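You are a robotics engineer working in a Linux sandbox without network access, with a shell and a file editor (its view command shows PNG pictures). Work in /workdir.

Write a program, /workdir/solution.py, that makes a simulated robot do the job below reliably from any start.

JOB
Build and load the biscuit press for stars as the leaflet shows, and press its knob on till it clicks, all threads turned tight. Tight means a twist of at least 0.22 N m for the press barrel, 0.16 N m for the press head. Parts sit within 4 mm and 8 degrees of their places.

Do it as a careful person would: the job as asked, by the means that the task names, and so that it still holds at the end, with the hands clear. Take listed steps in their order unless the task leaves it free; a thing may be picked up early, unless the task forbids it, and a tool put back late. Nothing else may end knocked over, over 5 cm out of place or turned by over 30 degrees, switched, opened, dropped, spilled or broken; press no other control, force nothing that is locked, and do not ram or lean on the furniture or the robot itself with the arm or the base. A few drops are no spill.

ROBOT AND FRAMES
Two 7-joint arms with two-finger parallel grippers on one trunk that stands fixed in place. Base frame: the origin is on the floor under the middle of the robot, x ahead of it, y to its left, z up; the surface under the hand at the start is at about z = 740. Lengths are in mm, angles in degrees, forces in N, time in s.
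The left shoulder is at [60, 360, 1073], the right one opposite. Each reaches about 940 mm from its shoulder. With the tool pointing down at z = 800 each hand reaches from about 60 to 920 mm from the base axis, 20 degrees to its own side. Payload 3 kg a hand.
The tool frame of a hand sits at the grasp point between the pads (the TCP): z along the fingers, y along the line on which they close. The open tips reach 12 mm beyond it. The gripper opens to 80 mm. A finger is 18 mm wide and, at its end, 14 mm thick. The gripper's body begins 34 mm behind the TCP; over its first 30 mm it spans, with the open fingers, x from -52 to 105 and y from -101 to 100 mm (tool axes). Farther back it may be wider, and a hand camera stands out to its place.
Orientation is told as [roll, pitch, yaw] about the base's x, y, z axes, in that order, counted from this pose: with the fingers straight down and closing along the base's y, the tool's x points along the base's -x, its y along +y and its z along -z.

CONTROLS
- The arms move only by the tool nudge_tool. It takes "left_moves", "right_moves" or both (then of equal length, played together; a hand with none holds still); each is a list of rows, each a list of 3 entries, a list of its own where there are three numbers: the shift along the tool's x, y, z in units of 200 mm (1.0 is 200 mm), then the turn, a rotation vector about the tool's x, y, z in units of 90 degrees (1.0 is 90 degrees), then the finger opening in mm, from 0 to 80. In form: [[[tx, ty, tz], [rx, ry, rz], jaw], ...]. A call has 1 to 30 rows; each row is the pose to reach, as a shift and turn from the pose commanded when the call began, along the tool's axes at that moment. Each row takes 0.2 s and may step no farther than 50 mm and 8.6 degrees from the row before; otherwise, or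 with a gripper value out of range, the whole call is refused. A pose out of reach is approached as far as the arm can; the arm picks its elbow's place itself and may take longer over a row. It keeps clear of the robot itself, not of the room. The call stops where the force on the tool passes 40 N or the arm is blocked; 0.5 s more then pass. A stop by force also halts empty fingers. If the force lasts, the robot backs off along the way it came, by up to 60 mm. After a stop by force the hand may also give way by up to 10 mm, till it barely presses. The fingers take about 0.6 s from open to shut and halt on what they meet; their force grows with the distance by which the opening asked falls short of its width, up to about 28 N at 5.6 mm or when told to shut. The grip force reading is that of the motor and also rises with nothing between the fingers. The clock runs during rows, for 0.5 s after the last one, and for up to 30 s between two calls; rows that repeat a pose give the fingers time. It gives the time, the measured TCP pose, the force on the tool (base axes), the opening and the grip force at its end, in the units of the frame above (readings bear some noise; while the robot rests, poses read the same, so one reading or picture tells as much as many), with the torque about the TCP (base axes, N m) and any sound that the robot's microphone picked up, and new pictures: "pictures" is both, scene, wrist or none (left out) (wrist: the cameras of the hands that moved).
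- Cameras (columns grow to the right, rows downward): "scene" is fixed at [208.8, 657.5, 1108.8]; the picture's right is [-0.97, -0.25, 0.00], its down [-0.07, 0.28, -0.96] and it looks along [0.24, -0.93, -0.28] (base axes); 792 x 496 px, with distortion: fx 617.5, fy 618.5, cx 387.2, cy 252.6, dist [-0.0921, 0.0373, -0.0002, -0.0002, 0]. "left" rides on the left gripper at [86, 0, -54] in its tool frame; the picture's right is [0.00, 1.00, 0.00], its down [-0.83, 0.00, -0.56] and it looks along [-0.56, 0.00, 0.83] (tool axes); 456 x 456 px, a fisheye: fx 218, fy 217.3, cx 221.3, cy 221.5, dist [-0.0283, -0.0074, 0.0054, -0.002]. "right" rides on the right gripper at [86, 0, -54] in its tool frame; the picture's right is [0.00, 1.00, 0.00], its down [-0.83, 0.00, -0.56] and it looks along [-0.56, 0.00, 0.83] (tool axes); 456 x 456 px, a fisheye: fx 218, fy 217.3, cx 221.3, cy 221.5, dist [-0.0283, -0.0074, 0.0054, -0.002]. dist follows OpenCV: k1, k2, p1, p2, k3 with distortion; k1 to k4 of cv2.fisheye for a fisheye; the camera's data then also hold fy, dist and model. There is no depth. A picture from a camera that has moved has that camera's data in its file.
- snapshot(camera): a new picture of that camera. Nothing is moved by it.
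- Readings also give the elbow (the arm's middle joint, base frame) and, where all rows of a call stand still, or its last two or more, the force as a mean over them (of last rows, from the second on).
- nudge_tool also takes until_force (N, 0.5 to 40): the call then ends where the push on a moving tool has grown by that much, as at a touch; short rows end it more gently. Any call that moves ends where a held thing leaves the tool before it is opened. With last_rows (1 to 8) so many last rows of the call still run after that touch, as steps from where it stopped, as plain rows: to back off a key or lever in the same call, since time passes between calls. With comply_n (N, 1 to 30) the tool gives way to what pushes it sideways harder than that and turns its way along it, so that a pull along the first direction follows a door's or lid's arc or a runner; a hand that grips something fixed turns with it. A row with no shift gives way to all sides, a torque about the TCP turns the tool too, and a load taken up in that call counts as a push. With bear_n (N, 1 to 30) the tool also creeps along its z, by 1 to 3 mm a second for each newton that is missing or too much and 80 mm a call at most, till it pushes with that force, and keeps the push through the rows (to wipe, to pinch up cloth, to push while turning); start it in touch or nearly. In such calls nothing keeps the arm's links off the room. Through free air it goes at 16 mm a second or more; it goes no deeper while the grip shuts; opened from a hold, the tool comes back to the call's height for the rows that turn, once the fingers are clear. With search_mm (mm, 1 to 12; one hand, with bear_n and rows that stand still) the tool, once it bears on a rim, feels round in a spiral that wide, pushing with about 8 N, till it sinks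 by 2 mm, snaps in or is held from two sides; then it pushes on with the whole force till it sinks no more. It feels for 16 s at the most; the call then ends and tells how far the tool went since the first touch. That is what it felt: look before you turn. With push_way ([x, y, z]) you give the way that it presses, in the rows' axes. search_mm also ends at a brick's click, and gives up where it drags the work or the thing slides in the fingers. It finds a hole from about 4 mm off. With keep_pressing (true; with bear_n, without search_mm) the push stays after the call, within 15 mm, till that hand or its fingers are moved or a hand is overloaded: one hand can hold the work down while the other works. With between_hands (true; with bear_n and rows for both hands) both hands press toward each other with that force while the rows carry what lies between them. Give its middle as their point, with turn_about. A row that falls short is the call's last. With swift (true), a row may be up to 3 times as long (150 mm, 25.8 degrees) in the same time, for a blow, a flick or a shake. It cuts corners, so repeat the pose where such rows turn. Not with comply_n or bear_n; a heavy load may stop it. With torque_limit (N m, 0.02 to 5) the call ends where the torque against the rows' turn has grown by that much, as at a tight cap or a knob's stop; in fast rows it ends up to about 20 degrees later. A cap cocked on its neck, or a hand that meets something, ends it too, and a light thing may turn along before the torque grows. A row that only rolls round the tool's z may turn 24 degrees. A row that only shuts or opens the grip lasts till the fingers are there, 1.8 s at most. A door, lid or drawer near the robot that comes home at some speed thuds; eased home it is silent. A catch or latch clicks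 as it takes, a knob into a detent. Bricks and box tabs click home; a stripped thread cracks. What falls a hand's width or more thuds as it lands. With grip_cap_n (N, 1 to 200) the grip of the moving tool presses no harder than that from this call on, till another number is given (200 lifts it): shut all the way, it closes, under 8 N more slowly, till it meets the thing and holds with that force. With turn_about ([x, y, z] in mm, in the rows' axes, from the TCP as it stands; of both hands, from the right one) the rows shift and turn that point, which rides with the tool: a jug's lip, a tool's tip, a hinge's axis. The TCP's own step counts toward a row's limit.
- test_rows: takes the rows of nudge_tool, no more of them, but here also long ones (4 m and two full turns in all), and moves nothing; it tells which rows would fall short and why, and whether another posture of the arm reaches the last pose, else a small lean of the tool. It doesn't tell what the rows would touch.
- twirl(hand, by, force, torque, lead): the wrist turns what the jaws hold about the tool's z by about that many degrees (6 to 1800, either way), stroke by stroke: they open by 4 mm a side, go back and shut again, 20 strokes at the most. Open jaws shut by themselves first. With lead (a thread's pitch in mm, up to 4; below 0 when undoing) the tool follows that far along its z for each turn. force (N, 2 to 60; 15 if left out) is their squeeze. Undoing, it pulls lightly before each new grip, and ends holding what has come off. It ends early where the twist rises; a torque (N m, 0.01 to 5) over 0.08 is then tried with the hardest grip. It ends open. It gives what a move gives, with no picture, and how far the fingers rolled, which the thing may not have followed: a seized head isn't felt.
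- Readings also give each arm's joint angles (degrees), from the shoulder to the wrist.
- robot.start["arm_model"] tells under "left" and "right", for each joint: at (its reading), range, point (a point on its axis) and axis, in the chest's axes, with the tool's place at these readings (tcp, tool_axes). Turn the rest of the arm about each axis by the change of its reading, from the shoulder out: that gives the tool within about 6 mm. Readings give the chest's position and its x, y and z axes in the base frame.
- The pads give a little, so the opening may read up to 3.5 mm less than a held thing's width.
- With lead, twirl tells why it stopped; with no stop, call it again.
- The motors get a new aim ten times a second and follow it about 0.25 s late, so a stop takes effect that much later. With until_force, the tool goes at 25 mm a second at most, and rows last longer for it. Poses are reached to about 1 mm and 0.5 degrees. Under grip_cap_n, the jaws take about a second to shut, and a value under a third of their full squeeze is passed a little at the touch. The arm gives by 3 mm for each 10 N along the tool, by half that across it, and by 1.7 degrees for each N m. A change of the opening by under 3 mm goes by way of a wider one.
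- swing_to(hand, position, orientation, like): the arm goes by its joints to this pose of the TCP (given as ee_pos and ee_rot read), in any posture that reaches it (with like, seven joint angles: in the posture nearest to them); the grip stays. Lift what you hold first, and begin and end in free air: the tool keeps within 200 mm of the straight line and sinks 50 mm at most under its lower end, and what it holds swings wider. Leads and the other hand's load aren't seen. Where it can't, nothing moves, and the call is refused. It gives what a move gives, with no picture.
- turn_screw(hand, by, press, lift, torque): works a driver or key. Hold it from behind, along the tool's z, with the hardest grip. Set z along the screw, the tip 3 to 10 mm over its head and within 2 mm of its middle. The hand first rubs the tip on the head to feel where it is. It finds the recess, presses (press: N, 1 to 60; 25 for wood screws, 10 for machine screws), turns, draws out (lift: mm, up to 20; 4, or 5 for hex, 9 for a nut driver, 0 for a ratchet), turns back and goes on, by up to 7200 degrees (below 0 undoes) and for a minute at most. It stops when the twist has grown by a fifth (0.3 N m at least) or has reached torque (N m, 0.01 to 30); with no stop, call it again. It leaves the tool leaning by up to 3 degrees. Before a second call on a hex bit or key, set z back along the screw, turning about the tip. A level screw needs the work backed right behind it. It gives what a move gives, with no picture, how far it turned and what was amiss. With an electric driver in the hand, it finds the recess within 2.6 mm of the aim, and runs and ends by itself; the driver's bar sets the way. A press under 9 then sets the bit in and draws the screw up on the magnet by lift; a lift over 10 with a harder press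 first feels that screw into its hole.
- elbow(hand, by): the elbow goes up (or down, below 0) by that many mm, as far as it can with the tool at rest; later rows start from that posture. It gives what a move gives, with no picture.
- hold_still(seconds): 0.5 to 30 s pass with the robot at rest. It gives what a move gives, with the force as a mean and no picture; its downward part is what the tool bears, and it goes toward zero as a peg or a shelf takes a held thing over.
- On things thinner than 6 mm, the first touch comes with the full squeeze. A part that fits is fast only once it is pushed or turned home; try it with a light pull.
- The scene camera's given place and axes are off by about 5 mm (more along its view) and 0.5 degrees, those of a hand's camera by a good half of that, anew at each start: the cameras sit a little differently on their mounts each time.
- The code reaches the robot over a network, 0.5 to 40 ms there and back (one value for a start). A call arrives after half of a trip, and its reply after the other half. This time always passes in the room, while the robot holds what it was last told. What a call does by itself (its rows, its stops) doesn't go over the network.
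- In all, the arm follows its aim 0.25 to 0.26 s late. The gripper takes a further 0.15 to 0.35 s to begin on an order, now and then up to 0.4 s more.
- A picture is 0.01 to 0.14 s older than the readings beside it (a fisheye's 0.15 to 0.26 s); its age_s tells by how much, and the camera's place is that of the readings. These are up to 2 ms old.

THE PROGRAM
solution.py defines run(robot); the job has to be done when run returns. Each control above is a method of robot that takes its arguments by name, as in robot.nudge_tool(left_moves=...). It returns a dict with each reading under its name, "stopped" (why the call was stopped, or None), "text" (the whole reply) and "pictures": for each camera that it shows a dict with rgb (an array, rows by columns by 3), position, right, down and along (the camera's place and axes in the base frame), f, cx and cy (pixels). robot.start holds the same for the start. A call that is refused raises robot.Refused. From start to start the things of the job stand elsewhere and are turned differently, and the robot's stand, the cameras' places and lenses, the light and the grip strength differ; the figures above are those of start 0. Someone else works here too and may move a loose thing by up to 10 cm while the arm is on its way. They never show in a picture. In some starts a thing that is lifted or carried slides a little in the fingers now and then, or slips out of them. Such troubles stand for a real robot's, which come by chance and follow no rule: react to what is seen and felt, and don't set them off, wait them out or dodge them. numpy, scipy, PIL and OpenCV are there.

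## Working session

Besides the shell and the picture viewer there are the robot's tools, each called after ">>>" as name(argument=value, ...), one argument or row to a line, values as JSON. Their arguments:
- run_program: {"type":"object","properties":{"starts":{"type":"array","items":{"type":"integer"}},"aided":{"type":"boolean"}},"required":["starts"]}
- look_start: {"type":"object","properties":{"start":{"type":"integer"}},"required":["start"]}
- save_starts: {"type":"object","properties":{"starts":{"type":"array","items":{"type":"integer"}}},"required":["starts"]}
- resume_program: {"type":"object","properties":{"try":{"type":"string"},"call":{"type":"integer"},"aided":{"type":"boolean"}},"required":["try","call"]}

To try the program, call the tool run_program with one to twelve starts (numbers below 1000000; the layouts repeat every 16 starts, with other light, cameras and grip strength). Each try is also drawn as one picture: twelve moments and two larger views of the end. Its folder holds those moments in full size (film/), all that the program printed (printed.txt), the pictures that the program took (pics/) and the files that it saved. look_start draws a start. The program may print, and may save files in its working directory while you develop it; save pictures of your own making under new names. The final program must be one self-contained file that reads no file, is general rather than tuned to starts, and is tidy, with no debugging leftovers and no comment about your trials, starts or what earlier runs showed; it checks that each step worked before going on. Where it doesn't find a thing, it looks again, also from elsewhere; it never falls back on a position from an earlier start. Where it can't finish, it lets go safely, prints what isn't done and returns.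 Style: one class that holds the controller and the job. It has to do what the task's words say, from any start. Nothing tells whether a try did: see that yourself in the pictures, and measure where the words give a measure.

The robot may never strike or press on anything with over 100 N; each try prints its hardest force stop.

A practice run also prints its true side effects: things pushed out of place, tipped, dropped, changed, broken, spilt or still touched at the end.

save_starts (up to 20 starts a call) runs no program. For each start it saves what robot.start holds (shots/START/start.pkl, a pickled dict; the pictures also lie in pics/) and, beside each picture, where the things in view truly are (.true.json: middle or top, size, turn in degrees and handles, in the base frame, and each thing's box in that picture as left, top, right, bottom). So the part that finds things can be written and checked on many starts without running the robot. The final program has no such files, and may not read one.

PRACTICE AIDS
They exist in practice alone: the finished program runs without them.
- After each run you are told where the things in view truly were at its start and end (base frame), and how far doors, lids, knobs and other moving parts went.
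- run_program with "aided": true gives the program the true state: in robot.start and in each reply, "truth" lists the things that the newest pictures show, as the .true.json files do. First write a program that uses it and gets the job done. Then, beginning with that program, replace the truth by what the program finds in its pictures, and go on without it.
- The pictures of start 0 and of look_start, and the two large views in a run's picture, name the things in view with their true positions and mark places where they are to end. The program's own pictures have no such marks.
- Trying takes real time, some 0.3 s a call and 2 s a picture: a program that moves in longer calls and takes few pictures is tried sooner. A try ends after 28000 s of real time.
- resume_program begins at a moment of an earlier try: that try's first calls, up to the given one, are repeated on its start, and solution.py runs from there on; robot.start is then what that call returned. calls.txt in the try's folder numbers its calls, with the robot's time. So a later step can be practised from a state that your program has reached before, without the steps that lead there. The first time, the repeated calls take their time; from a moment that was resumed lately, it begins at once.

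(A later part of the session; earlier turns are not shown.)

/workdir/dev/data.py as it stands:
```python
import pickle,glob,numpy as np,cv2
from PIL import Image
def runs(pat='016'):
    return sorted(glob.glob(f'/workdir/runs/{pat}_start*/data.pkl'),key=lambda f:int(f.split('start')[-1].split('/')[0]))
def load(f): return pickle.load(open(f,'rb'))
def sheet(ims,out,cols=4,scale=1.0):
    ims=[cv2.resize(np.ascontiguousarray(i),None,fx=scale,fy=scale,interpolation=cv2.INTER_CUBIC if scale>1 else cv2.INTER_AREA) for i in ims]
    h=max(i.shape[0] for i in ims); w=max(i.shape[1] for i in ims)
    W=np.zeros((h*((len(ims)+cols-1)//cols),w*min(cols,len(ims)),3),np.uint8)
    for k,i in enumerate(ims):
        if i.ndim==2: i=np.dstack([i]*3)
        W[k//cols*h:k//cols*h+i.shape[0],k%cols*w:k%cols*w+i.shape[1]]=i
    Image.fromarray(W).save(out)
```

```bash
cd /workdir; cat src/50_grip.py src/60_screw.py
```

```text
    # ------------------------------------------------------------ planning grips

    def gripped(self, name, height, depth, slant):
        """A part in tool axes, as it sits in a grip."""
        axis = self.turn([0, -slant, 0]) @ -UP
        return self.part(name, depth * UP + (self.length(name) / 2 - height) * axis, axis)

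    def grip_width(self, load):
        """The widest piece of a part that lies between the pads."""
        pads = np.array(list(product((-8, 0, 8), [0], (-8, 0, 11))))
        heights = (pads - self.along(load, 0)) @ load.axis
        return 2 * max((radius for radius, bottom, top, _ in SHAPES[load.name].pieces
                        if bottom < heights.max() and top > heights.min()), default=0)

    def holding(self, load, part, azimuth):
        """The pose at which a hand's load is where a part is, for one azimuth or many."""
        upright = self.turn(self.swing(TOOL_DOWN @ load.axis, UP)) @ TOOL_DOWN
        axes = self.turn(self.swing(UP, part.axis)) @ self.turn(np.multiply.outer(np.add(azimuth, 180), UP)) @ upright
        return part.centre - axes @ load.centre, axes

    def best_hold(self, hand, load, part, width, solids, above=40, azimuths=range(0, 360, 10)):
        """The best pose to hold a part in, with room to come and go, and its cost."""
        positions, axes = self.holding(load, part, azimuths)
        ways = np.array([positions + offset for offset in (0, -22 * axes[..., 2], -50 * axes[..., 2], above * UP)])
        margins = self.margins(hand, ways, axes).min(0) * (positions[:, 2] - 200 * axes[:, 2, 2] > TABLE + 50)
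        home = self.aim(180 + self.bearing(hand, part.centre), 0)
        costs = np.maximum(35 - margins, 0) + 0.03 * self.angle(axes[..., 1], home[:, 1])
        best = Record(cost=np.inf)
        for index in np.argsort(costs):
            way = [(position, axes[index]) for position in ways[:, index]]
            if margins[index] > 10 and costs[index] < best.cost and self.clearance(hand, way[:1], width, solids) > 0.5:
                gaps = self.gaps(hand, way, width, solids)
                cost = costs[index] + 40 * np.exp(-gaps / 6).sum()
                if gaps.min() > 0.5 and cost < best.cost:
                    best = Record(cost=cost, hand=hand, load=load, part=part, width=width, azimuth=azimuths[index])
        return best

    def plan_pick(self, part, onward, near_hand):
        """The best grip on a part from which the hand can go on; onward(hand, load) gives the cost of that."""
        shape, best = SHAPES[part.name], Record(cost=np.inf)
        ends = [part] + [self.part(part.name, part.centre, -part.axis)] * ('dough' in part.name)
        options = [(8 * rank + 0.2 * abs(slant - shape.slant) + max(-45 - slant, 0) + 5 * (hand != near_hand),
                    hand, grip, slant, end)
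                   for (rank, grip), slant, hand, end in product(enumerate(shape.grips), range(-165, 181, 15), HANDS, ends)
                   if abs(self.angle(end.axis, UP) - abs(slant)) < 62 and (slant % 180 == 0 or 'disc' not in part.name)]
        for cost, hand, grip, slant, end in sorted(options, key=lambda option: option[0]):
            if cost >= best.cost:
                break
            load, solids = self.gripped(part.name, *grip, slant), self.obstacles(hand, parked=True)
            holds = [self.best_hold(hand, load, end, min(self.grip_width(load) + room, OPEN), solids) for room in (22, 12)]
            hold = min(holds, key=lambda hold: hold.cost)
            if cost + hold.cost < best.cost:
                hold.cost += cost + onward(hand, load)
                best = min(best, hold, key=lambda hold: hold.cost)
        return best

    def in_press(self, name, height):
        """A part on the press's axis, with its foot at a height over the press's."""
        base = self.parts[self.base]
        return self.standing(name, base.centre, self.ground(base.centre) + height)

    def plan_insert(self, hand, load):
        seat = SEATS[load.name]
        return self.best_hold(hand, load, self.in_press(load.name, seat.entered + 0.5), self.grip_width(load) + 12,
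                              self.obstacles(hand, load.name, True), seat.mouth - seat.entered + 28)

    def ground(self, place):
        """The height of what lies under a place."""
        return BOARD if self.distance(self.room, np.array([*place[:2], BOARD - 2])) < 0 else TABLE

    def free_places(self, name, near):
        """Places on the bare table with room round them, the best first."""
        places = GRID[::5, ::5].reshape(-1, 2)
        places = places[((places > self.table[0] + 70) & (places < self.table[1] - 70)).all(1)]
        points = np.c_[places, np.full(len(places), TABLE + 8)]
        room = np.minimum(self.distance(self.rivals(name), points) - 15, self.distance(self.room[1:], points))
        cost = np.linalg.norm(places - near[:2], axis=1) - 3 * np.minimum(room, 70)
        return [places[index] for index in np.argsort(cost) if room[index] > 40]

    def plan_rest(self, hand, load):
        """Where and how to set a load down: upright if it can be, in reach of both hands."""
        solids = self.obstacles(hand, load.name, True)
        for tilt in SHAPES[load.name].tilts:
            for place in self.free_places(load.name, np.array([500, 0]))[:12:4]:
                parts = [part for part in self.resting(load.name, place) if abs(self.angle(part.axis, UP) - tilt) < 1]
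                for part in parts[::max(len(parts) // 4, 1)]:
                    hold = self.best_hold(hand, load, part, self.grip_width(load) + 12, solids)
                    if hold.cost < np.inf:
                        hold.cost += 2 * tilt
                        return hold
        return Record(cost=np.inf)

    # ------------------------------------------------------------ handling

    def grasp(self, hold, views=()):
        """Come in along the fingers, with a last look on the way, and shut them on a part."""
        hand, load, part = hold.hand, hold.load, hold.part
        position, axes = self.holding(load, part, hold.azimuth)
        self.jaws[hand] = hold.width
        self.travel(hand, position - 50 * axes[:, 2], axes)
        view = self.look(hand)
        play, lean = ((3, 3, 0.01), 0.01) if part.axis[2] == 1 else (3, 3)
        part = self.fit([part], [*views, view], play, lean, reaches=(5, 3, 2, 2))[0]
        if self.shows(view, part) < 0.15:
            raise LookupError(f'the {part.name} is no longer where it was')
        position, axes = self.holding(load, part, hold.azimuth)
        self.settle(hand, position - 50 * axes[:, 2], axes, 1.5)
        if self.move(hand, position - 2 * axes[:, 2], axes, 5, until_force=5):
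            raise LookupError(f'the fingers met something on the way to the {part.name}')
        self.settle(hand, position, axes)
        position, axes = self.pose(hand)
        self.set_jaws(hand, SHUT)
        if not -4 < self.reading(hand, 'width') - self.grip_width(load) < 2:
            raise LookupError(f'the fingers did not get hold of the {part.name}')
        found = self.relative(part, position, axes)
        return self.part(part.name, found.centre * [1, 0, 1], found.axis * [1, 0, 1])

    def steady(self, part):
        """A part that is seen to stand upright on a level support does so exactly."""
        foot = self.lowest(part)
        supports = [self.ground(part.centre)] + [DISC_RACK] * ('disc' in part.name)
        level = min(supports, key=lambda height: abs(height - foot))
        axis = part.axis * (np.sign(part.axis[2]) if self.two_ended(part.name) else 1)
        if self.angle(axis, UP) < 7 and abs(self.along(self.part(part.name, part.centre), 0)[2] - level) < 3:
            return self.standing(part.name, part.centre, level)
        return part

    def lift(self, hold, views=()):
        self.park(self.other(hold.hand))
        self.held[hold.hand] = self.grasp(hold, views)
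        del self.parts[hold.part.name]
        self.shift(hold.hand, 30 * UP, 10)

    def check_load(self, hand):
        """Take a view and follow the load if it has slid between the pads: a little any way, or far downwards."""
        view, load, fits = self.look(hand), self.held[hand], []
        down = self.unit(-view.axes[2] * [1, 0, 1])
        slides = [*product(np.arange(-7.5, 8, 2.5), repeat=2), *product((-2.5, 0, 2.5), np.arange(10, 23, 2.5))]
        for aside, sunk in slides:
            guess = self.part(load.name, load.centre + np.cross([0, aside, 0], down) + sunk * down, load.axis)
            seen = self.fit([self.moved(guess, view.position, view.axes)], [view.load], (0.6, 0.4, 0.6), 0.5,
                            view.axes, (4, 3, 2))[0]
            slid = self.relative(seen, view.position, view.axes)
            fits.append((seen.match - 0.03 * min(np.linalg.norm(slid.centre - load.centre), 4), slid))
        score, slid = max(fits, key=lambda fit: fit[0])
        print('       slid', slid.centre - load.centre, round(score, 2))  # dev
        if score > 0.15:
            self.held[hand] = self.part(load.name, slid.centre, load.axis)
        return view

    def lower(self, hand, part, azimuth, force=3):
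        """Lower the load towards where a part is until it touches. Returns the height of its foot."""
        self.move(hand, *self.holding(self.held[hand], part, azimuth), 1.5, until_force=force)
        return self.along(self.load(hand), 0)[2]

    def release(self, hand):
        """Open the fingers a little and draw them back."""
        if self.held[hand]:
            self.parts[self.held[hand].name] = self.steady(self.load(hand))
        self.held[hand] = None
        if self.jaws[hand] == SHUT:
            self.set_jaws(hand, min(self.reading(hand, 'width') + 13, OPEN))
        self.shift(hand, -50 * self.pose(hand)[1][:, 2], 10)

    def set_down(self, hand, hold=None):
        """Set the load down on a free place; failing that, right below."""
        hold = hold or self.plan_rest(hand, self.held[hand])
        if hold.cost < np.inf:
            position, axes = self.holding(self.held[hand], hold.part, hold.azimuth)
            self.travel(hand, position + 35 * UP, axes)
            self.check_load(hand)
            position, axes = self.holding(self.held[hand], hold.part, hold.azimuth)
            self.settle(hand, position + 25 * UP, axes, 1)
        self.shift(hand, (TABLE - 8 - self.lowest(self.load(hand))) * UP, 1.75, until_force=3)
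        self.release(hand)

    def insert(self, hand):
        """Lower the load into its seat. If it lands on the rim, look again and feel for the opening in a ring."""
        name, seat = self.held[hand].name, SEATS[self.held[hand].name]
        rings = [[radius * self.level(azimuth) for azimuth in range(0, 360, step)]
                 for radius, step in ((0, 360), (1.1, 60), (2.2, 30))]
        for offsets in (rings[0], rings[0] + rings[1], rings[2]):
            hold = self.hover(hand)
            floor = self.ground(hold.part.centre)
            self.travel(hand, *self.holding(self.held[hand], self.in_press(name, seat.mouth + 28), hold.azimuth))
            if self.lower(hand, self.in_press(name, seat.mouth + 5), hold.azimuth) > floor + seat.mouth + 10:
                raise LookupError(f'the {name} hangs lower than it seems to')
            landed = floor + seat.mouth + 2
            for place in hold.part.centre + offsets:
                self.settle(hand, *self.holding(self.held[hand], self.standing(name, place, landed + 2), hold.azimuth), 0.3)
                landed = self.lower(hand, self.standing(name, place, floor + seat.rest - 4), hold.azimuth)
                if landed < floor + seat.entered:
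                    return
                self.shift(hand, 3 * UP)
            self.shift(hand, (floor + seat.mouth + 25 - landed) * UP, 10)
        raise LookupError(f'the {name} does not go in')

    def hover(self, hand):
        """Hold the load beside the press's mouth and see where both are. Returns the hold for putting it in."""
        name, seat = self.held[hand].name, SEATS[self.held[hand].name]
        for _ in range(3):
            hold = self.plan_insert(hand, self.held[hand])
            if hold.cost == np.inf:
                break
            self.travel(hand, *self.vantage(hand, *self.holding(hold.load, self.in_press(name, seat.mouth + 28), hold.azimuth)))
            if self.sight_press([self.check_load(hand)]):
                hold.part = self.in_press(name, seat.rest)
                return hold
            self.note(self.steady(self.locate(self.base, hand)[0]))
        raise LookupError(f'the {name} cannot be lined up with the press')

    def vantage(self, hand, position, axes):
        """The nearest pose to a given one from which the camera sees the press past the load."""
        view, load, guide, ranked = self.last_view[hand], self.held[hand], self.guide(), []
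        free = self.free_pixels(view, self.reading(hand, 'width'))
        free = free * self.mask(view, self.solids(self.moved(load, view.position, view.axes)))
        for radius, azimuth, rise in product((40, 70, 100, 140), range(0, 360, 30), (0, 40)):
            place = position + radius * self.level(azimuth) + rise * UP
            points = self.outline(guide, place + axes @ view.axes.T @ (view.eye - view.position), 4)[0]
            pixels = self.project(view, view.position + (points - place) @ axes @ view.axes.T)
            aside = np.abs(pixels.mean(0) - np.array(free.shape) / 2)
            ranked.append((radius + rise + 600 * (1 - self.sample(free, pixels).mean()) + aside @ [0.6, 0.2], place))
        solids = self.obstacles(hand)
        for _, place in sorted(ranked, key=lambda entry: entry[0]):
            if self.margin(hand, [(place, axes)]) > 10 and self.clearance(hand, [(place, axes)], 60, solids, load) > 20:
                return place, axes
        return position, axes

    # ------------------------------------------------------------ screwing

    def sweep(self, load, part, solids):
        """The widest range of azimuths through which the right hand can turn a part."""
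        first, best = None, (0, 0)
        for azimuth in np.arange(20, 380, 5) + self.bearing('right', part.centre):
            pose = self.holding(load, part, azimuth)
            free = self.margin('right', [pose]) > 18 and self.clearance('right', [pose], OPEN, solids) > 2
            first = (azimuth if first is None else first) if free else None
            if free and azimuth - first > best[1] - best[0]:
                best = first, azimuth
        spare = max(best[1] - best[0] - 130, 0) / 2
        return best[0] + spare, best[1] - spare

    def plan_brace(self, body, height, solids):
        """A level grip of the left hand round the press."""
        holds = (self.best_hold('left', self.gripped('body', height, 4, slant), body, OPEN, solids, 0, (-85, -75))
                 for slant in (88, 75))
        return min(holds, key=lambda hold: hold.cost)

    def workplace(self):
        """The nearest place where the press can stand while one hand holds it and the other turns its head."""
        here = self.parts[self.base].centre
        solids = self.room + [solid for name in ('knob', 'cross disc', 'bar disc') if name in self.parts
                              for solid in self.solids(self.parts[name])]
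        roomy = self.distance(self.rivals(self.base) + self.room[1:], np.array([*here[:2], TABLE + 8])) > 40
        for place in [here[:2]] * int(roomy) + self.free_places(self.base, here)[:150]:
            body = self.standing('body', place, TABLE)
            brace = self.plan_brace(body, 82, solids)
            if brace.cost < 25:
                arm = self.arm_solids('left', *self.holding(brace.load, body, brace.azimuth), 50)
                low, high = self.sweep(self.turning_grip('head'), self.standing('head', place, TABLE + 112), solids + arm)
                if high - low >= 60:
                    return body
        raise RuntimeError('there is no room to work on the press')

    def plan_in_air(self, place):
        """How the left hand holds the ring, as low over a place as it can, and the right hand's range there."""
        solids = self.obstacles('left', parked=True)
        for height in (70, 100, 130, 160):
            brace = self.plan_brace(self.standing('body', place, TABLE + height), 12, solids)
            if brace.cost < 25:
                arm = self.arm_solids('left', *self.holding(brace.load, brace.part, brace.azimuth), OPEN)
                low, high = self.sweep(self.held['right'], brace.part, self.obstacles('right', parked=True) + arm)
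                if high - low >= 30:
                    return brace, (low, high)
        raise LookupError('the hands cannot both get at the press')

    def turning_grip(self, name):
        return self.gripped(name, *SHAPES[name].grips[0], 43 * (name == 'head'))

    def azimuth(self, near):
        """The right hand's azimuth, told in the turn nearest to another."""
        across = self.pose('right')[1][:, 1]
        return near + (np.degrees(np.arctan2(across[1], across[0])) + 270 - near) % 360 - 180

    def twist(self):
        """The clockwise twist between the hands: the lesser of what the two wrists feel."""
        return min(-side * self.reading(hand, 'moment')[2] for hand, side in HANDS.items())

    def stroke(self, part, start, end, step, **options):
        """Turn what the right hand grips along the thread. Returns how far it went."""
        load = self.relative(part, *self.pose('right'))
        angles = np.linspace(0, start - end, int(np.ceil((start - end) / step)) + 1)[1:]
        self.nudge('right', [(part.centre - PITCH * angle / 360 * UP - spin @ self.pose('right')[1] @ load.centre,
                              spin @ self.pose('right')[1]) for angle in angles for spin in [self.turn(-angle * UP)]],
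                   **options)
        return start - self.azimuth(end)

    def regrip(self, load, part, azimuth):
        """Open the right hand, take it round the part to an azimuth and shut it again."""
        carried, self.held['right'] = self.held['right'], None
        self.set_jaws('right', OPEN)
        start = self.azimuth(azimuth - 90)
        way = [self.holding(load, part, between) for between in np.linspace(start, azimuth, int(abs(azimuth - start) / 7) + 2)]
        self.nudge('right', self.line(self.pose('right'), way[0]) + way[1:])
        self.settle('right', *way[-1], 0.6)
        self.set_jaws('right', SHUT)
        self.held['right'] = carried and load
        if not -4 < self.reading('right', 'width') - self.grip_width(load) < 2:
            raise LookupError(f'the fingers lost the {part.name}')

    def take_to_turn(self, part):
        """Grip a part of the press with the right hand at the start of a stroke. Returns the strokes' range."""
        load = self.turning_grip(part.name)
        low, high = self.sweep(load, part, self.obstacles('right'))
        if high - low < 30:
            raise LookupError(f'there is no room to turn the {part.name}')
        gripped = self.grasp(Record(hand='right', load=load, part=part, width=OPEN, azimuth=high))
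        part.centre[:2] = self.moved(gripped, *self.pose('right')).centre[:2]
        return low, high

    def run_down(self, barrel):
        """Screw the barrel into the ring, which the table holds still while the hand presses on it."""
        low, high = self.take_to_turn(barrel)
        turned, home = 0, self.in_press('barrel', SEATS['barrel'].home).centre[2]
        while turned < 760:
            if turned:
                self.regrip(self.turning_grip('barrel'), barrel, high)
            self.bear(10)
            start = self.pose('right')[0]
            angle = self.stroke(barrel, high, low, 8)
            self.shift('right', (start - self.pose('right')[0]) * [1, 1, 0])
            turned += max(angle, 20)
            barrel.centre[2] = max(barrel.centre[2] - PITCH * angle / 360, home)

    def bear(self, force):
        for _ in range(5):
            missing = force - self.reading('right', 'contact_force')[2]
            if missing < 1.5:
                break
            self.shift('right', -min(0.4 * missing, 3) * UP)

    def tighten(self, part, twist, low, high, push, seated):
        """Turn a part with the right hand, against the left, until it is tight. Returns how far it turned.

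        Long strokes end where the twist rises; from there it goes on by small steps.
        """
        turned, steps, firm = 0, 12 * seated, 0
        for _ in range(120):
            if self.azimuth((low + high) / 2) < low + 4:
                self.regrip(self.turning_grip(part.name), part, high)
                self.bear(push)
            now = self.azimuth((low + high) / 2)
            if steps or self.twist() > 0.12:
                angle, steps = self.stroke(part, now, now - 1.5, 1), max(steps - 1, 0)
                firm += self.twist() >= 0.8 * twist
                if self.twist() >= twist or firm == 5:
                    return turned + angle
            else:
                angle = self.stroke(part, now, low, 4, torque_limit=0.14)
                steps = 8 * bool(self.state['stopped'])
            turned += angle
            part.centre[2] -= PITCH * angle / 360
            if turned > 1000:
                break
        raise LookupError(f'the {part.name} does not get tight')
```

```bash
cd /workdir; cat src/70_job.py src/90_run.py; cat dev/d1.py dev/aid.py dev/v.py dev/p1.py dev/ed.py; nproc; free -m
```

```text
    # ------------------------------------------------------------ the job

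    def find_press(self, hand):
        """Two views of the press. It is sought anew if it has been moved, and stood up if it has fallen."""
        for _ in range(3):
            if self.base in self.parts:
                top = max((self.parts[name] for name in self.together(self.base)), key=lambda part: part.centre[2])
                views = self.close_views(hand, top)
                if self.sight_press(views):
                    return views
            base, views = self.locate(self.base, hand)
            if self.note(self.steady(base)).axis[2] < 0.9:
                self.rearrange(base, views)
        raise LookupError('the press does not stand as it should')

    def inspect(self, name, hand):
        """Look at the press. Returns whether a part sits in it; if not, the part counts as lost."""
        self.parts[name] = self.in_press(name, SEATS[name].rest)
        self.lost[name] = self.parts[name]
        views = self.find_press(self.nearest_hand(self.parts[name].centre, hand))
        if self.shows_inside(name, views) if SEATS[name].inner else self.height_on_top(name, views) < SEATS[name].rest + 3:
            del self.lost[name]
        if name in self.lost or name.endswith(('disc', 'dough')):
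            del self.parts[name]
        return name not in self.lost

    def shows_inside(self, name, views):
        """Whether a part's colour fills the press when seen from above, and shows no higher than its seat from aside."""
        seat, part = SEATS[name], self.in_press(name, SEATS[name].rest)
        above = self.look_at(views[0].hand, self.along(part, seat.mouth - seat.rest), (86, 0, 60))
        face = self.along(part, SHAPES[name].pieces[0][2]) + [16 * self.level(azimuth) for azimuth in range(0, 360, 15)]
        colour = self.evidence(above, SHAPES[name].hues + ['dark'] * (name == 'piston'))
        _, seen = self.slide(part, views, np.outer(np.arange(0, seat.mouth - seat.rest + 8, 2), UP))
        print('       inside %.2f %.0f' % (self.sample(colour, self.project(above, face)).mean(), seen.centre[2] - part.centre[2]))  # dev
        return self.sample(colour, self.project(above, face)).mean() > 0.55 and (
            name == 'piston' or seen.centre[2] < part.centre[2] + 8)

    def height_on_top(self, name, views):
        """How high a part's foot is over the press's; infinite unless it is seen to sit there, straight."""
        seat = SEATS[name]
        fits = [self.fit([self.in_press(name, height)], views, 4, 6, reaches=(4, 3, 2, 2))[0]
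                for height in (seat.rest, seat.home)]
        seen = max(fits, key=lambda part: part.match)
        *aside, height = seen.centre - self.in_press(name, 0).centre
        print('       on top', np.round(aside, 1), round(height - seat.home, 1), round(self.angle(seen.axis, UP)), round(seen.match, 2))  # dev
        straight = seen.match > 0.25 and np.hypot(*aside) < 4 and self.angle(seen.axis, UP) < 8
        return height if straight and height > seat.home - 3 else np.inf

    def measure(self, name):
        """Look at the press and note how far a threaded part has gone down. Returns the height of its foot."""
        height = self.height_on_top(name, self.find_press('right'))
        if name in self.parts:
            self.parts[name] = self.in_press(name, np.clip(height, SEATS[name].home, SEATS[name].rest))
        return height

    def fetch(self, name):
        """Pick a part up so that it can go into the press, if need be by way of the table. Returns the hand."""
        for _ in range(4):
            part, views = self.locate(name)
            part = self.note(self.steady(part))
            hold = self.plan_pick(part, lambda hand, load: self.plan_insert(hand, load).cost, views[0].hand)
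            if hold.cost < np.inf:
                self.lift(hold, views)
                return hold.hand
            self.rearrange(part, views)
        raise LookupError(f'the {name} cannot be taken in a fit grip')

    def rearrange(self, part, views):
        """Stand a part up on a free place, or first a part that is in the way."""
        loose = [other for name, other in self.parts.items() if name in SEATS and name not in self.together(self.base)]
        for mover in [part] + sorted(loose, key=lambda other: np.linalg.norm(other.centre - part.centre))[1:3]:
            if mover is not part:
                mover, views = self.locate(mover.name)
            hold = self.plan_pick(self.steady(mover), lambda hand, load: self.plan_rest(hand, load).cost, views[0].hand)
            if hold.cost < np.inf:
                self.lift(hold, views)
                return self.set_down(hold.hand)
        raise LookupError(f'no hand can get at the {part.name}')

    def add(self, name):
        """Put a part into the press, unless it has dropped right in."""
        if name in self.lost and self.on_axis(self.lost[name], 40) and self.inspect(name, 'right'):
            return
        hand = self.fetch(name)
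        self.insert(hand)
        if name == 'knob':
            self.press_home(hand)
        self.shift(hand, 0.7 * UP)
        self.release(hand)
        if not self.inspect(name, hand):
            raise LookupError(f'the {name} is not in its place')

    def press_home(self, hand):
        """Push the knob down until it clicks."""
        for _ in range(16):
            if any(sound in str(self.state.get('heard')) for sound in ('snap', 'click')):
                return
            if self.reading(hand, 'contact_force')[2] > 28:
                break
            self.shift(hand, -1.5 * UP, 0.75)
        raise LookupError('the knob does not click')

    def screw_barrel(self):
        """Run the barrel down on the table, then tighten it in the air, where the left hand can get at the ring."""
        if self.troubles:
            self.measure('barrel')
        self.park('left')
        if self.base == 'ring':
            self.run_down(self.parts['barrel'])
            place = self.parts.pop('ring').centre
            self.parts['body'], self.base = self.standing('body', place, self.ground(place)), 'body'
            del self.parts['barrel']
        else:
            self.take_to_turn(self.parts['body'])
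        station = self.workplace()
        self.held['right'] = self.turning_grip('body')
        del self.parts['body']
        self.shift('right', 30 * UP, 10)
        brace, (low, high) = self.plan_in_air(station.centre)
        self.travel('right', *self.holding(self.held['right'], brace.part, high))
        self.check_load('right')
        self.settle('right', *self.holding(self.held['right'], brace.part, high))
        self.grasp(brace)
        self.tighten(brace.part, TWISTS['barrel'], low, high, 0, True)
        self.release('left')
        self.park('left')
        self.set_down('right', Record(cost=0, part=station, azimuth=self.azimuth(high)))
        self.note(station)
        if SEATS['barrel'].home + 3.5 < self.measure('barrel') < np.inf:
            raise LookupError('the barrel is not right down')

    def screw_head(self):
        """Hold the barrel with the left hand and turn the head tight with the right."""
        if self.troubles:
            self.measure('head')
        self.park('right')
        brace = self.plan_brace(self.parts['body'], 82, self.obstacles('left'))
        if brace.cost == np.inf:
            raise RuntimeError('the left hand cannot get at the press')
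        self.grasp(brace)
        low, high = self.take_to_turn(self.parts['head'])
        self.bear(4)
        self.tighten(self.parts['head'], TWISTS['head'], low, high, 4, False)
        self.release('right')
        self.release('left')
        if self.measure('head') > SEATS['head'].home + 2.5:
            raise LookupError('the head is not right down')

    def empty_hands(self):
        """Let go of what the hands grip, and set down what they carry."""
        for hand in HANDS:
            if not self.held[hand] and self.pose(hand)[0][2] < 1000:
                self.release(hand)
        for hand in HANDS:
            if self.held[hand]:
                self.park(self.other(hand))
                if self.awkward[hand]:
                    self.park(hand)
                self.set_down(hand)

    def withdraw(self):
        self.empty_hands()
        for hand in HANDS:
            self.park(hand)

    def attempt(self, step):
        """Do a step; if it goes wrong, begin it again with empty hands. Returns whether it got done."""
        self.awkward = {hand: [] for hand in HANDS}
        for self.troubles in range(6):
            try:
                if self.troubles:
                    self.empty_hands()
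                step()
                return True
            except (LookupError, ValueError, self.robot.Refused) as trouble:
                print(f'Trying again: {trouble}')
            except RuntimeError as trouble:
                print(f'Giving up: {trouble}')
                break
        return False

    def work(self):
        """Do the steps in the leaflet's order, and leave the hands empty and clear."""
        steps = [('look the table over', self.take_stock)]
        for name in SEATS:
            steps.append((f'put the {name} on', partial(self.add, name)))
            if name in TWISTS:
                steps.append((f'screw the {name} tight', self.screw_barrel if name == 'barrel' else self.screw_head))
        while steps and self.attempt(steps[0][1]):
            steps.pop(0)
        self.attempt(self.withdraw)
        if steps:
            print('Not done:', ', '.join(words for words, _ in steps))


def run(robot):
    BiscuitPress(robot).work()
import sys,pickle,functools,traceback
CAP=1500
class Spy:
    """logs; in aided runs compares with the truth"""
    def __init__(s,robot):
        s.robot=robot; s.n=0; s.T={}; s.start=robot.start; s.Refused=robot.Refused; s.prev=None; s.keys=0
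    def __getattr__(s,name):
        f=getattr(s.robot,name)
        def call(**kw):
            r=f(**kw); s.n+=1; s.T.update(truth(r)); s.last=r
            for l in r['text'].split('\n'):
                if 'heard' in l or 'left the' in l or 'slip' in l: print('   !!',s.n,l[:150])
            if name=='nudge_tool':
                for h in HANDS:
                    if h+'_moves' in kw and s.prev:
                        p,R=BiscuitPress.pose(Record(reading=lambda hh,w:np.array(s.prev[hh+'_'+w],float)),h); row=kw[h+'_moves'][-1]
                        q,Q=BiscuitPress.pose(Record(reading=lambda hh,w:np.array(r[hh+'_'+w],float)),h)
                        e=np.linalg.norm(p+R@np.array(row[0])*200-q); a=np.degrees(Rotation.from_matrix(Q.T@R@BiscuitPress.turn(np.array(row[1])*90)).magnitude())
                        if (e>8 or a>4 or r['stopped']) and not kw.keys()&{'until_force','torque_limit'}: print('   !!',s.n,'short',h,'%.0f %.0f'%(e,a),q,r[h+'_ee_rot'],r[h+'_joint angles'],str(r['stopped'])[:120])
            s.prev=r
            if r['time']>CAP: raise SystemError('dev time cap')
            return r
        return call
def err(b,p,T):
    n={'body':'ring'}.get(p.name,p.name)
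    if n not in T: return '?'
    t=true(b,T[n]); c=b.along(p,12) if p.name=='body' else p.centre
    return '%s t%.0f/%.0f'%(c-t.centre,b.angle(p.axis,UP),T[n].get('tilt',0))
def instrument(robot):
    r=Spy(robot); b=BiscuitPress(r); b.D=D=[]; depth=[0]; tag=['']
    def wrap(name,after=None,before=None):
        f=getattr(b,name)
        def g(*a,**k):
            if before: print('%4d %5.0f'%(r.n,b.state['time']),name,before(*a,**k))
            old=tag[0]; tag[0]=old+'/'+name
            try: out=f(*a,**k)
            except (KeyError,IndexError,ValueError): traceback.print_exc(file=sys.stdout); raise
            finally: tag[0]=old
            if after: print('%4d %5.0f'%(r.n,b.state['time']),' ',name,after(out,*a,**k))
            return out
        setattr(b,name,g)
    look=b.look
    def spy(h):
        v=look(h); s=b.state
        D.append(dict(tag=tag[0],n=r.n,hand=h,pic=s['pictures'][h],pos=s[h+'_ee_pos'],rot=s[h+'_ee_rot'],width=s[h+'_width'],truth=s.get('truth'),held=b.held[h] and vars(b.held[h]).copy(),mount=dict(b.mount),parts={n:vars(p).copy() for n,p in b.parts.items()})); return v
    b.look=spy
    H=lambda o:'none' if o.cost==np.inf else '%s c%.0f az%.0f slant%.0f w%.0f'%(o.hand,o.cost,o.azimuth,np.degrees(np.arctan2(o.load.axis[0],-o.load.axis[2])),o.width)
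    def inhand(h):
        if not b.held[h]: return ''
        p,R=b.pose(h); return 'load '+err(b,b.moved(b.held[h],p,R),r.T)
    wrap('add',before=lambda n,*a:n.upper())
    wrap('locate',lambda o,*a:'%s %s m%.2f %s'%(o[0].name,o[0].centre,o[0].match,err(b,o[0],r.T)))
    wrap('plan_pick',lambda o,*a:H(o))
    wrap('grasp',lambda o,h,*a:'%s w%.1f'%(H(h) if hasattr(h,'cost') else '',b.reading(h.hand,'width')))
    wrap('check_load',lambda o,h:inhand(h))
    wrap('hover',lambda o,h:'%s press %s'%(H(o),err(b,b.parts[b.base],r.T)))
    wrap('lower',lambda o,h,p,*a:'foot %.1f aim err %s F%s M%s'%(o-740,b.moved(b.held[h],*b.pose(h)).centre[:2]-p.centre[:2],b.reading(h,'contact_force'),np.round(b.reading(h,'moment')*100)))
    wrap('inspect',lambda o,n,*a:'%s %s press %s truth %s'%(n,o,err(b,b.parts[b.base],r.T),n in r.T and (r.T[n]['centre'],r.T[n]['tilt'])))
    wrap('stroke',lambda o,p,s,e,*a,**k:'%.0f->%.0f went %.0f z%.1f F%s Mz %.2f %.2f'%(s,e,o,b.pose('right')[0][2],b.reading('right','contact_force'),b.reading('right','moment')[2],b.reading('left','moment')[2]))
    wrap('tighten',lambda o,*a:'turned %.0f'%o)
    wrap('workplace',lambda o:o.centre)
    for n in ('take_stock','screw_barrel','screw_head','set_down','rearrange','survey','press_home'): wrap(n,before=lambda *a,**k:'')
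    return b
def guarded(b,job):
    out=sys.stdout; sys.stdout=log=open('log.txt','w',buffering=1); end='DONE'
    try: job()
    except Exception: end=' | '.join(l.strip() for l in traceback.format_exc().split('\n') if l.startswith(('  File','Look','Runt')) and ', in g' not in l or 'Error' in l).replace('File "solution.py", ','')
    finally:
        print(end); log.close(); sys.stdout=out; pickle.dump(b.D,open('data.pkl','wb'))
        print(end[-300:]); print(''.join(l[:90].rstrip()+'\n' for l in open('log.txt') if l.startswith(('Trying','Giving','Not done')))[:400])
def run(robot):
    b=instrument(robot)
    guarded(b,b.work)
np.set_printoptions(precision=1,suppress=True,linewidth=200)
def short(n): return n.replace('press ','').replace('chilled ','').replace('nose ','')
def true(b,t):
    n=short(t['name']); ti=np.radians(t.get('tilt',0)); ya=np.radians(t['yaw'])
    return b.part(n,t['centre'],[np.sin(ti)*np.sin(ya),-np.sin(ti)*np.cos(ya),np.cos(ti)])
def truth(state): return {short(t['name']):t for t in state.get('truth') or []}
"""v.py run start  n1 n2 ... : list views or draw them"""
from off import *
R=G['Record']
def get(run,st): return load(f'/workdir/runs/{run}_start{st}/data.pkl')
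def restore(D,d):
    b=new(); b.mount=d['mount']
    for h in ('left','right'): view(b,[e for e in D if e['hand']==h][0])
    b.parts={n:R(**p) for n,p in d['parts'].items()}
    return b
def V(b,d):
    v=view(b,d)
    if d['held']:
        v.held=b.moved(R(**d['held']),v.position,v.axes); v.load=R(**vars(v)); v.free=v.free*b.mask(v,b.solids(v.held))
    return v
if __name__=='__main__':
    D=get(*sys.argv[1:3])
    if len(sys.argv)==3: print(' '.join('%d:%s%s'%(d['n'],d['tag'].split('/')[-1],d['hand'][0].upper()) for d in D))
    else:
        ims=[]
        for a in sys.argv[3:]:
            n,*name=a.split(':'); d=[d for d in D if d['n']==int(n)][0]; b=restore(D,d); v=V(b,d)
            if not name: ims.append(np.clip(v.picture['rgb']*1.3,0,255).astype(np.uint8)); continue
            size=int(name[1]) if len(name)>1 else 152; name=name[0].replace('_',' ')
            if name=='held': ims.append(draw(b,v.load,[v.held],size=size,scale=456//size))
            else: ims.append(draw(b,v,[b.parts[name[1:]] if name[0]=='@' else true(b,v.truth[name])],size=size,scale=456//size))
        sheet(ims,'/tmp/o.png',3)
from v import *
def world(run,st):
    D=get(run,st); b=new(); S=[view(b,d) for d in D[:8]]; b.map_room(S); b.find_all(S)
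    b.state={}
    for h in ('left','right'): b.state.update({h+'_ee_pos':G['PARKED'][h],h+'_ee_rot':[0,0,0],h+'_width':50}); b.last_view[h]=[v for v in S if v.hand==h][0]
    return b,S
H=lambda o:'none' if o.cost==np.inf else '%s c%.0f az%.0f slant%.0f w%.0f h%.0f'%(o.hand,o.cost,o.azimuth,np.degrees(np.arctan2(o.load.axis[0],-o.load.axis[2])),o.width,-(BP.along(BP,o.load,0)@o.load.axis))
if __name__=='__main__':
  for run,st in (('027',1),('027',2),('027',4),('027',6),('018',9),('018',7),('018',8)):
    b,S=world(run,st)
    for name in ('star disc','barrel'):
        p=b.steady(b.parts[name]); t=time.time()
        h=b.plan_pick(p,lambda hand,load:b.plan_insert(hand,load).cost,b.nearest_hand(p.centre))
        print(st,name,p.centre,p.axis,H(h),'%.1fs'%(time.time()-t),end=' ')
        if h.cost<np.inf:
            b.held[h.hand]=h.load; i=b.plan_insert(h.hand,h.load); pose=b.holding(h.load,b.in_press(name,49),i.azimuth); t=time.time()
            print('ins',H(i),'vantage',b.vantage(h.hand,*pose)[0]-pose[0],'%.1fs'%(time.time()-t),end=''); b.held[h.hand]=None
        print()
def sub(f,a,b):
    f='/workdir/'+(f if '/' in f else 'src/'+f); s=open(f).read(); assert s.count(a)>=1,(f,a); open(f,'w').write(s.replace(a,b))
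def method(f,name,text):
    """replace a whole method"""
    import re
    f='/workdir/src/'+f; s=open(f).read()
    m=re.search(r'(    @staticmethod\n)?    def '+name+r'\(.*?(?=\n    def |\n    @static|\n    # ---|\Z)',s,re.S); assert m,name
    open(f,'w').write(s[:m.start()]+text.lstrip('\n').rstrip()+'\n'+s[m.end():] if text.strip() else s[:m.start()]+s[m.end()+1:])
2
               total        used        free      shared  buff/cache   available
Mem:            3984         351        3418          13         445        3632
Swap:              0           0           0
```

```bash
cd /workdir; ls runs/033_start10; sed -n 1,60p runs/033_start10/log.txt | cut -c1-170; head -c 600 runs/033_start10/calls.txt
```

```text
calls.txt
data.pkl
film
film.png
log.txt
pics
printed.txt
solution.py
   0     0 take_stock 
   0     0 survey 
  55   109 add STAR DISC
  63   132   locate star disc [493.6  97.8 760.7] m0.71 [ 0.6 -0.2 -0.3] t1/0
  63   132   plan_pick right c53 az230 slant0 w71
  76   156   grasp right c53 az230 slant0 w71 w47.1
       slid [ 2.2  0.1 -2.6] 0.56
  79   162   check_load load [-2.4 -2.   2.4] t0/0
       sight ring [-0.8  1.3 -0. ] 0.43
  79   162   hover right c35 az220 slant0 w61 press [-0.9  0.4  0. ] t0/0
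  81   168   lower foot 28.9 aim err [-1.2 -1.1] F[-0.1  0.8 -0.1] M[ 3. -3.  2.]
  87   173   lower foot 24.4 aim err [-0.8  0.7] F[ 1.7  0.3 -0.6] M[ 3.  0. -1.]
       slid [-0.2 -0.5 -0.1] 0.33
  92   180   check_load load [-2.6  1.1  2. ] t0/0
       sight ring [-0.  -0.6  0. ] 0.39
  92   180   hover right c41 az150 slant0 w61 press [-2.  -1.2  0. ] t0/0
  94   187   lower foot 26.9 aim err [-0.6 -0.8] F[0.8 0.2 0.2] M[ 1.  2. -3.]
 100   192   lower foot 24.2 aim err [1.  0.1] F[ 0.5  0.  -0.3] M[-3. -4.  1.]
 106   197   lower foot 24.4 aim err [-0.9  0.7] F[-0.1  0.6  0.4] M[ 1. -2.  2.]
 113   203   lower foot 24.6 aim err [0.4 0. ] F[0.5 0.  0.4] M[ 0. -1. -1.]
 120   208   lower foot 24.3 aim err [-0.5  0.8] F[-0.5  0.6  0.6] M[ 2. -1. -1.]
 127   214   lower foot 24.5 aim err [-0.2 -0. ] F[-0.4  0.7 -0.1] M[ 0. -3. -1.]
 134   220   lower foot 24.4 aim err [1.4 0.7] F[ 0.1  0.3 -0.4] M[-1. -1. -5.]
 141   225   lower foot 24.3 aim err [ 0.6 -0.1] F[ 0.3  0.4 -0.3] M[ 0. -3. -2.]
       slid [-0.3 -0.7 -0.2] 0.47
 145   229   check_load load [-2.   0.2  2. ] t0/0
       sight ring [ 1.  -2.8 -0. ] 0.42
 145   229   hover right c43 az150 slant0 w61 press [-2. -2.  0.] t0/0
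 147   235   lower foot 27.7 aim err [0.9 0.4] F[ 0.1  0.2 -0.5] M[ 4. -3. -1.]
 153   240   lower foot 26.8 aim err [ 0.1 -0.3] F[-0.2 -0.1  0.7] M[-1. -2.  0.]
 160   246   lower foot 24.6 aim err [-0.5  0.7] F[ 0.2  0.4 -0.2] M[-2. -1.  2.]
 167   251   lower foot 24.8 aim err [-0.3  1. ] F[-0.4 -0.7 -0.9] M[ 0. -2. -1.]
 174   257   lower foot 24.7 aim err [-0.1 -0.1] F[ 1.1 -0.1  0.7] M[-1.  1.  1.]
 178   261   lower foot 24.7 aim err [0.6 0.8] F[-0.7 -0.8  0.3] M[ 4. -1.  0.]
 185   266   lower foot 24.7 aim err [0.  0.1] F[-0.2  0.1  1. ] M[-1. -2. -2.]
 192   272   lower foot 24.8 aim err [-0.   0.2] F[ 0.3 -0.1  0. ] M[1. 1. 1.]
 199   278   lower foot 24.7 aim err [ 0.1 -0.4] F[-0.6  0.3  0.1] M[-2. -3.  2.]
 203   281   lower foot 24.6 aim err [-0.2  0.1] F[ 0.3  0.7 -0.3] M[ 1. -1. -5.]
 210   287   lower foot 24.7 aim err [0.8 0.2] F[0.  0.1 0.1] M[-1.  2. -3.]
 217   292   lower foot 24.6 aim err [-0.1 -0.3] F[-0.5 -1.  -0.3] M[ 0.  0. -2.]
 220   295   lower foot 24.7 aim err [0.1 0.4] F[ 0.9 -0.1 -0.2] M[-1. -1.  0.]
Trying again: the star disc does not go in
 222   297 set_down 
 225   305 add STAR DISC
 233   315 survey 
 261   361 survey 
Giving up: the star disc is nowhere to be seen
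Not done: put the star disc on, put the barrel on, screw the barrel tight, put the green dough on, put the pink dough on, put the piston on, put the head on, screw the he
DONE
1 1.8 s nudge_tool
2 4.2 s nudge_tool
3 4.9 s nudge_tool
4 7.2 s nudge_tool
5 8.0 s nudge_tool
6 10.3 s nudge_tool
7 11.1 s nudge_tool
8 13.3 s nudge_tool
9 14.1 s nudge_tool
10 17.1 s nudge_tool
11 17.9 s nudge_tool
12 19.6 s nudge_tool
13 20.3 s nudge_tool
14 22.6 s nudge_tool
15 23.3 s nudge_tool
16 25.8 s nudge_tool
17 26.5 s nudge_tool
18 28.8 s nudge_tool
19 29.5 s nudge_tool
20 40.4 s nudge_tool
21 43.5 s nudge_tool
22 44.7 s nudge_tool
23 45.5 s nudge_tool
24 48.6 s nudge_tool
25 49.9 s nudge_tool
26 50.6 s nudge_tool
27 53.9 s nudge_tool
28 55.0 s nudge_tool
29 55.7 s nudge_tool
30 58
```

```bash
cd /workdir; cat dev/off.py dev/fk.py; grep -h "star disc\|foot" runs/033_start{8,9,11,12,13,14,15,6,5,7}/log.txt | grep -A3 "locate star" | cut -c1-150 | head -60
```

```text
import sys,glob,pickle,time,numpy as np,cv2
sys.path.insert(0,'/workdir/dev')
from data import *
from base import ori
def build(pat='[0-8]*'):
    src=''.join(open(f).read() for f in sorted(glob.glob('/workdir/src/'+pat+'.py')))
    open('/tmp/bp_src.py','w').write(src); G={}; exec(compile(src,'/tmp/bp_src.py','exec'),G); return G
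G=build(); BP=G['BiscuitPress']; UP=G['UP']; SHAPES=G['SHAPES']
def short(n): return n.replace('press ','').replace('chilled ','').replace('nose ','')
def new():
    return BP(G['Record'](start={}))
def view(b,d):
    v=b.read_picture(d['hand'],d['pic'],np.array(d['pos'],float),ori(*d['rot']),d['width']); v.tag=d['tag']; v.truth={short(t['name']):t for t in d['truth'] or []}; return v
def true(b,t):
    n=short(t['name']); ti=np.radians(t.get('tilt',0)); ya=np.radians(t['yaw'])
    return b.part(n,t['centre'],[np.sin(ti)*np.sin(ya),-np.sin(ti)*np.cos(ya),np.cos(ti)])
def draw(b,v,parts,centre=None,size=120,scale=4,gain=1.4,ed=True):
    c=b.project(v,parts[0].centre if centre is None else centre)
    M=np.array([[scale,0,(size/2-c[0])*scale],[0,scale,(size/2-c[1])*scale]])
    im=cv2.warpAffine(np.clip(v.picture['rgb']*gain*(0.6+0.4*v.free[...,None]),0,255).astype(np.uint8),M,(size*scale,size*scale),flags=cv2.INTER_CUBIC)
    for p in parts:
        e=b.edges(p,v,2)
        if not len(e.points): continue
        for u in b.project(v,e.points)@M[:,:2].T+M[:,2]: cv2.circle(im,tuple(np.round(u).astype(int)),1,(0,255,255),-1)
        if ed:
          for u,w in zip(b.project(v,e.points+e.normals*e.shift[:,None])@M[:,:2].T+M[:,2],e.weight): cv2.circle(im,tuple(np.round(u).astype(int)),1,(int(100+155*w),0,int(255*w)),-1)
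    return im
np.set_printoptions(precision=1,suppress=True,linewidth=200)
from off import *
from scipy.spatial.transform import Rotation
def fk(start,hand,q):
    M=start['arm_model'][hand]; J=[dict(point=p,axis=a,at=t) for p,a,t in zip(M['point'],M['axis'],M['at'])]
    R,t=np.eye(3),np.zeros(3); pts=[]
    for j,a in zip(J,q):
        p=R@np.array(j['point'])+t; ax=R@np.array(j['axis']); Q=Rotation.from_rotvec(ax*np.radians(a-j['at'])).as_matrix()
        R,t=Q@R,Q@(t-p)+p; pts.append(p)
    return np.array(pts)+np.array(start['chest position'])
if __name__=='__main__':
    b=new(); s=pickle.load(open('/workdir/shots/6/start.pkl','rb')); print(s['arm_model']['right'].keys() if hasattr(s['arm_model']['right'],'keys') else '')
    for p,yaw,q in (([373.9,-284.2,1022.1],10,[23.0,-38.5,-9.2,161.4,-7.6,57.2,10.2]),([417.6,-195.5,999.7],19,[55.8,-24.9,-31.6,152.2,-16.4,50.3,18.4]),([360.,-332.4,1042.1],4,[16.2,-45.1,-10.5,162.2,-8.9,63.4,8.4]),([424.3,-286.,1022.2],8,[32.7,-29.8,-21.3,154.2,-13.0,54.3,13.7]),([383.9,-331.9,1038.],4,[17.3,-39.9,-12.0,159.7,-9.3,59.8,8.9]),([349,-372,1059],0,[-19,-51,16,162,13,68,-14])):
        print(fk(s,'right',q)[3],b.posture('right',np.array(p),ori(0,0,yaw))[0])
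    for i in range(16):
        s=pickle.load(open(f'/workdir/shots/{i}/start.pkl','rb')); print(i,s['left_elbow'],s['right_elbow'],s['right_ee_pos'],s['left_ee_pos'])
    for p in ([400,520,1060],[350,-370,1060],[430,-330,1000],[430,-330,1050],[430,-90,1000],[480,-340,1000],[500,-360,1040],[500,-400,1050],[480,520,1040],[330,-290,800],[330,-290,900]): print(p,b.posture('right' if p[1]<0 else 'left',np.array(p),ori(0,0,0))[0])
  61   121   locate star disc [540.9 114.6 760.9] m0.61 [ 0.9  1.6 -0.1] t0/0
  83   169   locate star disc [539.8 113.5 762.3] m0.64 [-0.2  0.5  1.3] t2/0
  97   201   lower foot 30.2 aim err [-1.1 -0.7] F[ 0.2  0.2 -0.4] M[ 2. -3.  0.]
 103   206   lower foot 21.9 aim err [0.1 0.5] F[-0.8  0.7  1.1] M[3. 2. 0.]
 112   217   inspect star disc True press [1.2 1.5 0. ] t0/0 truth ([623.0, 5.0, 751.0], 0)
--
  58   119   locate star disc [439.2 213.3 761.3] m0.58 [-0.8  0.3  0.3] t0/0
  76   152   lower foot 29.4 aim err [ 1.4 -0.4] F[ 0.6 -0.4  0.8] M[ 1.  0. -1.]
  82   157   lower foot 20.9 aim err [-0.6 -1.1] F[ 0.4 -0.1  0.6] M[1. 2. 1.]
  91   167   inspect star disc True press [0.5 1.4 0. ] t0/0 truth ([417.0, 9.0, 751.0], 0)
--
  63   131   locate star disc [540.  164.1 761. ] m0.71 [0.  1.1 0. ] t1/0
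  81   167   lower foot 27.5 aim err [-1.2 -2.4] F[-1.2  0.5 -0.3] M[-4. -2.  7.]
  87   172   lower foot 23.2 aim err [1.  0.7] F[-0.5 -0.1  0.8] M[ 4. -1.  4.]
  97   184   inspect star disc True press [ 0.8 -1.4  0. ] t0/0 truth ([627.0, 46.0, 751.0], 0)
--
  59   126   locate star disc [439.6 264.5 760.5] m0.72 [-0.4  1.5 -0.5] t1/0
  77   158   lower foot 28.6 aim err [-0.4 -0.4] F[ 0.  -0.2 -0.2] M[0. 3. 1.]
  83   164   lower foot 22.1 aim err [-0.5 -0.4] F[-0.1  0.2  0.2] M[ 2. -1.  0.]
  92   175   inspect star disc True press [ 1.7 -0.5  0. ] t0/0 truth ([621.0, -5.0, 751.0], 0)
--
  58   117   locate star disc [398.3 157.8 760.3] m0.69 [-1.7 -0.2 -0.7] t0/0
  76   149   lower foot 28.4 aim err [3.4 0.3] F[ 0.5 -0.4  0.4] M[-4.  0.  2.]
  82   154   lower foot 21.6 aim err [0.6 0.7] F[ 0.  -0.1 -0.3] M[-1. -3. -2.]
  91   164   inspect star disc True press [0.6 1.5 0. ] t0/0 truth ([552.0, -3.0, 751.0], 0)
--
  62   131   locate star disc [439.7 163.7 759.4] m0.69 [-0.3  0.7 -1.6] t1/0
  89   176   locate star disc [560.1  -0.4 743.8] m0.49 [-0.9  0.6  0.8] t3/0
 106   210   lower foot 28.8 aim err [0.  0.4] F[ 0.6 -0.4 -0.6] M[-1.  2. -2.]
 112   215   lower foot 20.5 aim err [ 0.1 -0.3] F[ 0.3  0.1 -0.7] M[ 0.  3. -1.]
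 125   234   inspect star disc True press [-0.3  0.5  0. ] t0/0 truth ([350.0, -72.0, 751.0], 0)
--
  59   124   locate star disc [439.2 113.1 760.6] m0.70 [-0.8  0.1 -0.4] t1/0
  75   153   lower foot 28.3 aim err [-1.5 -1.1] F[-0.4  0.2 -0.1] M[-1. -2. -3.]
  81   158   lower foot 21.8 aim err [ 0.8 -0.5] F[ 0.3  0.4 -0.1] M[-3. -1.  2.]
  95   179   inspect star disc True press [-0.5  1.9  0. ] t0/0 truth ([425.0, -96.0, 751.0], 0)
--
  57   117   locate star disc [444.6 256.2 760.8] m0.64 [-0.4  0.2 -0.2] t1/0
  75   151   lower foot 27.6 aim err [ 1.9 -1.2] F[ 0.6 -0.8 -0.1] M[-1.  1. -3.]
  81   156   lower foot 21.4 aim err [-1.3 -0.8] F[-0.4  1.2  0.7] M[ 1. -1.  2.]
  95   180   inspect star disc True press [-0.3  0.1  0. ] t0/0 truth ([465.0, 80.0, 751.0], 0)
--
  56   116   locate star disc [489.  263.4 760.8] m0.70 [-1.   0.4 -0.2] t1/0
  75   150   lower foot 27.8 aim err [ 0.1 -2.3] F[ 0.   0.1 -0.7] M[ 3. -1.  1.]
  78   153   lower foot 22.7 aim err [-0.5  0.8] F[0.3 0.1 0.1] M[-1.  2.  0.]
  87   166   inspect star disc True press [0.7 1.3 0. ] t0/0 truth ([627.0, 7.0, 751.0], 0)
--
  60   125   locate star disc [452.9  60.2 761. ] m0.72 [-0.1  0.2  0. ] t1/0
  77   159   lower foot 29.2 aim err [-0.7 -0.3] F[ 0.1  0.  -0.6] M[0. 0. 1.]
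  83   165   lower foot 23.4 aim err [1.  0.5] F[ 1.1 -0.1  0. ] M[-2.  0.  1.]
  89   176   lower foot 28.0 aim err [-0.5 -0. ] F[0.2 0.5 0.6] M[ 2. -2.  2.]
```

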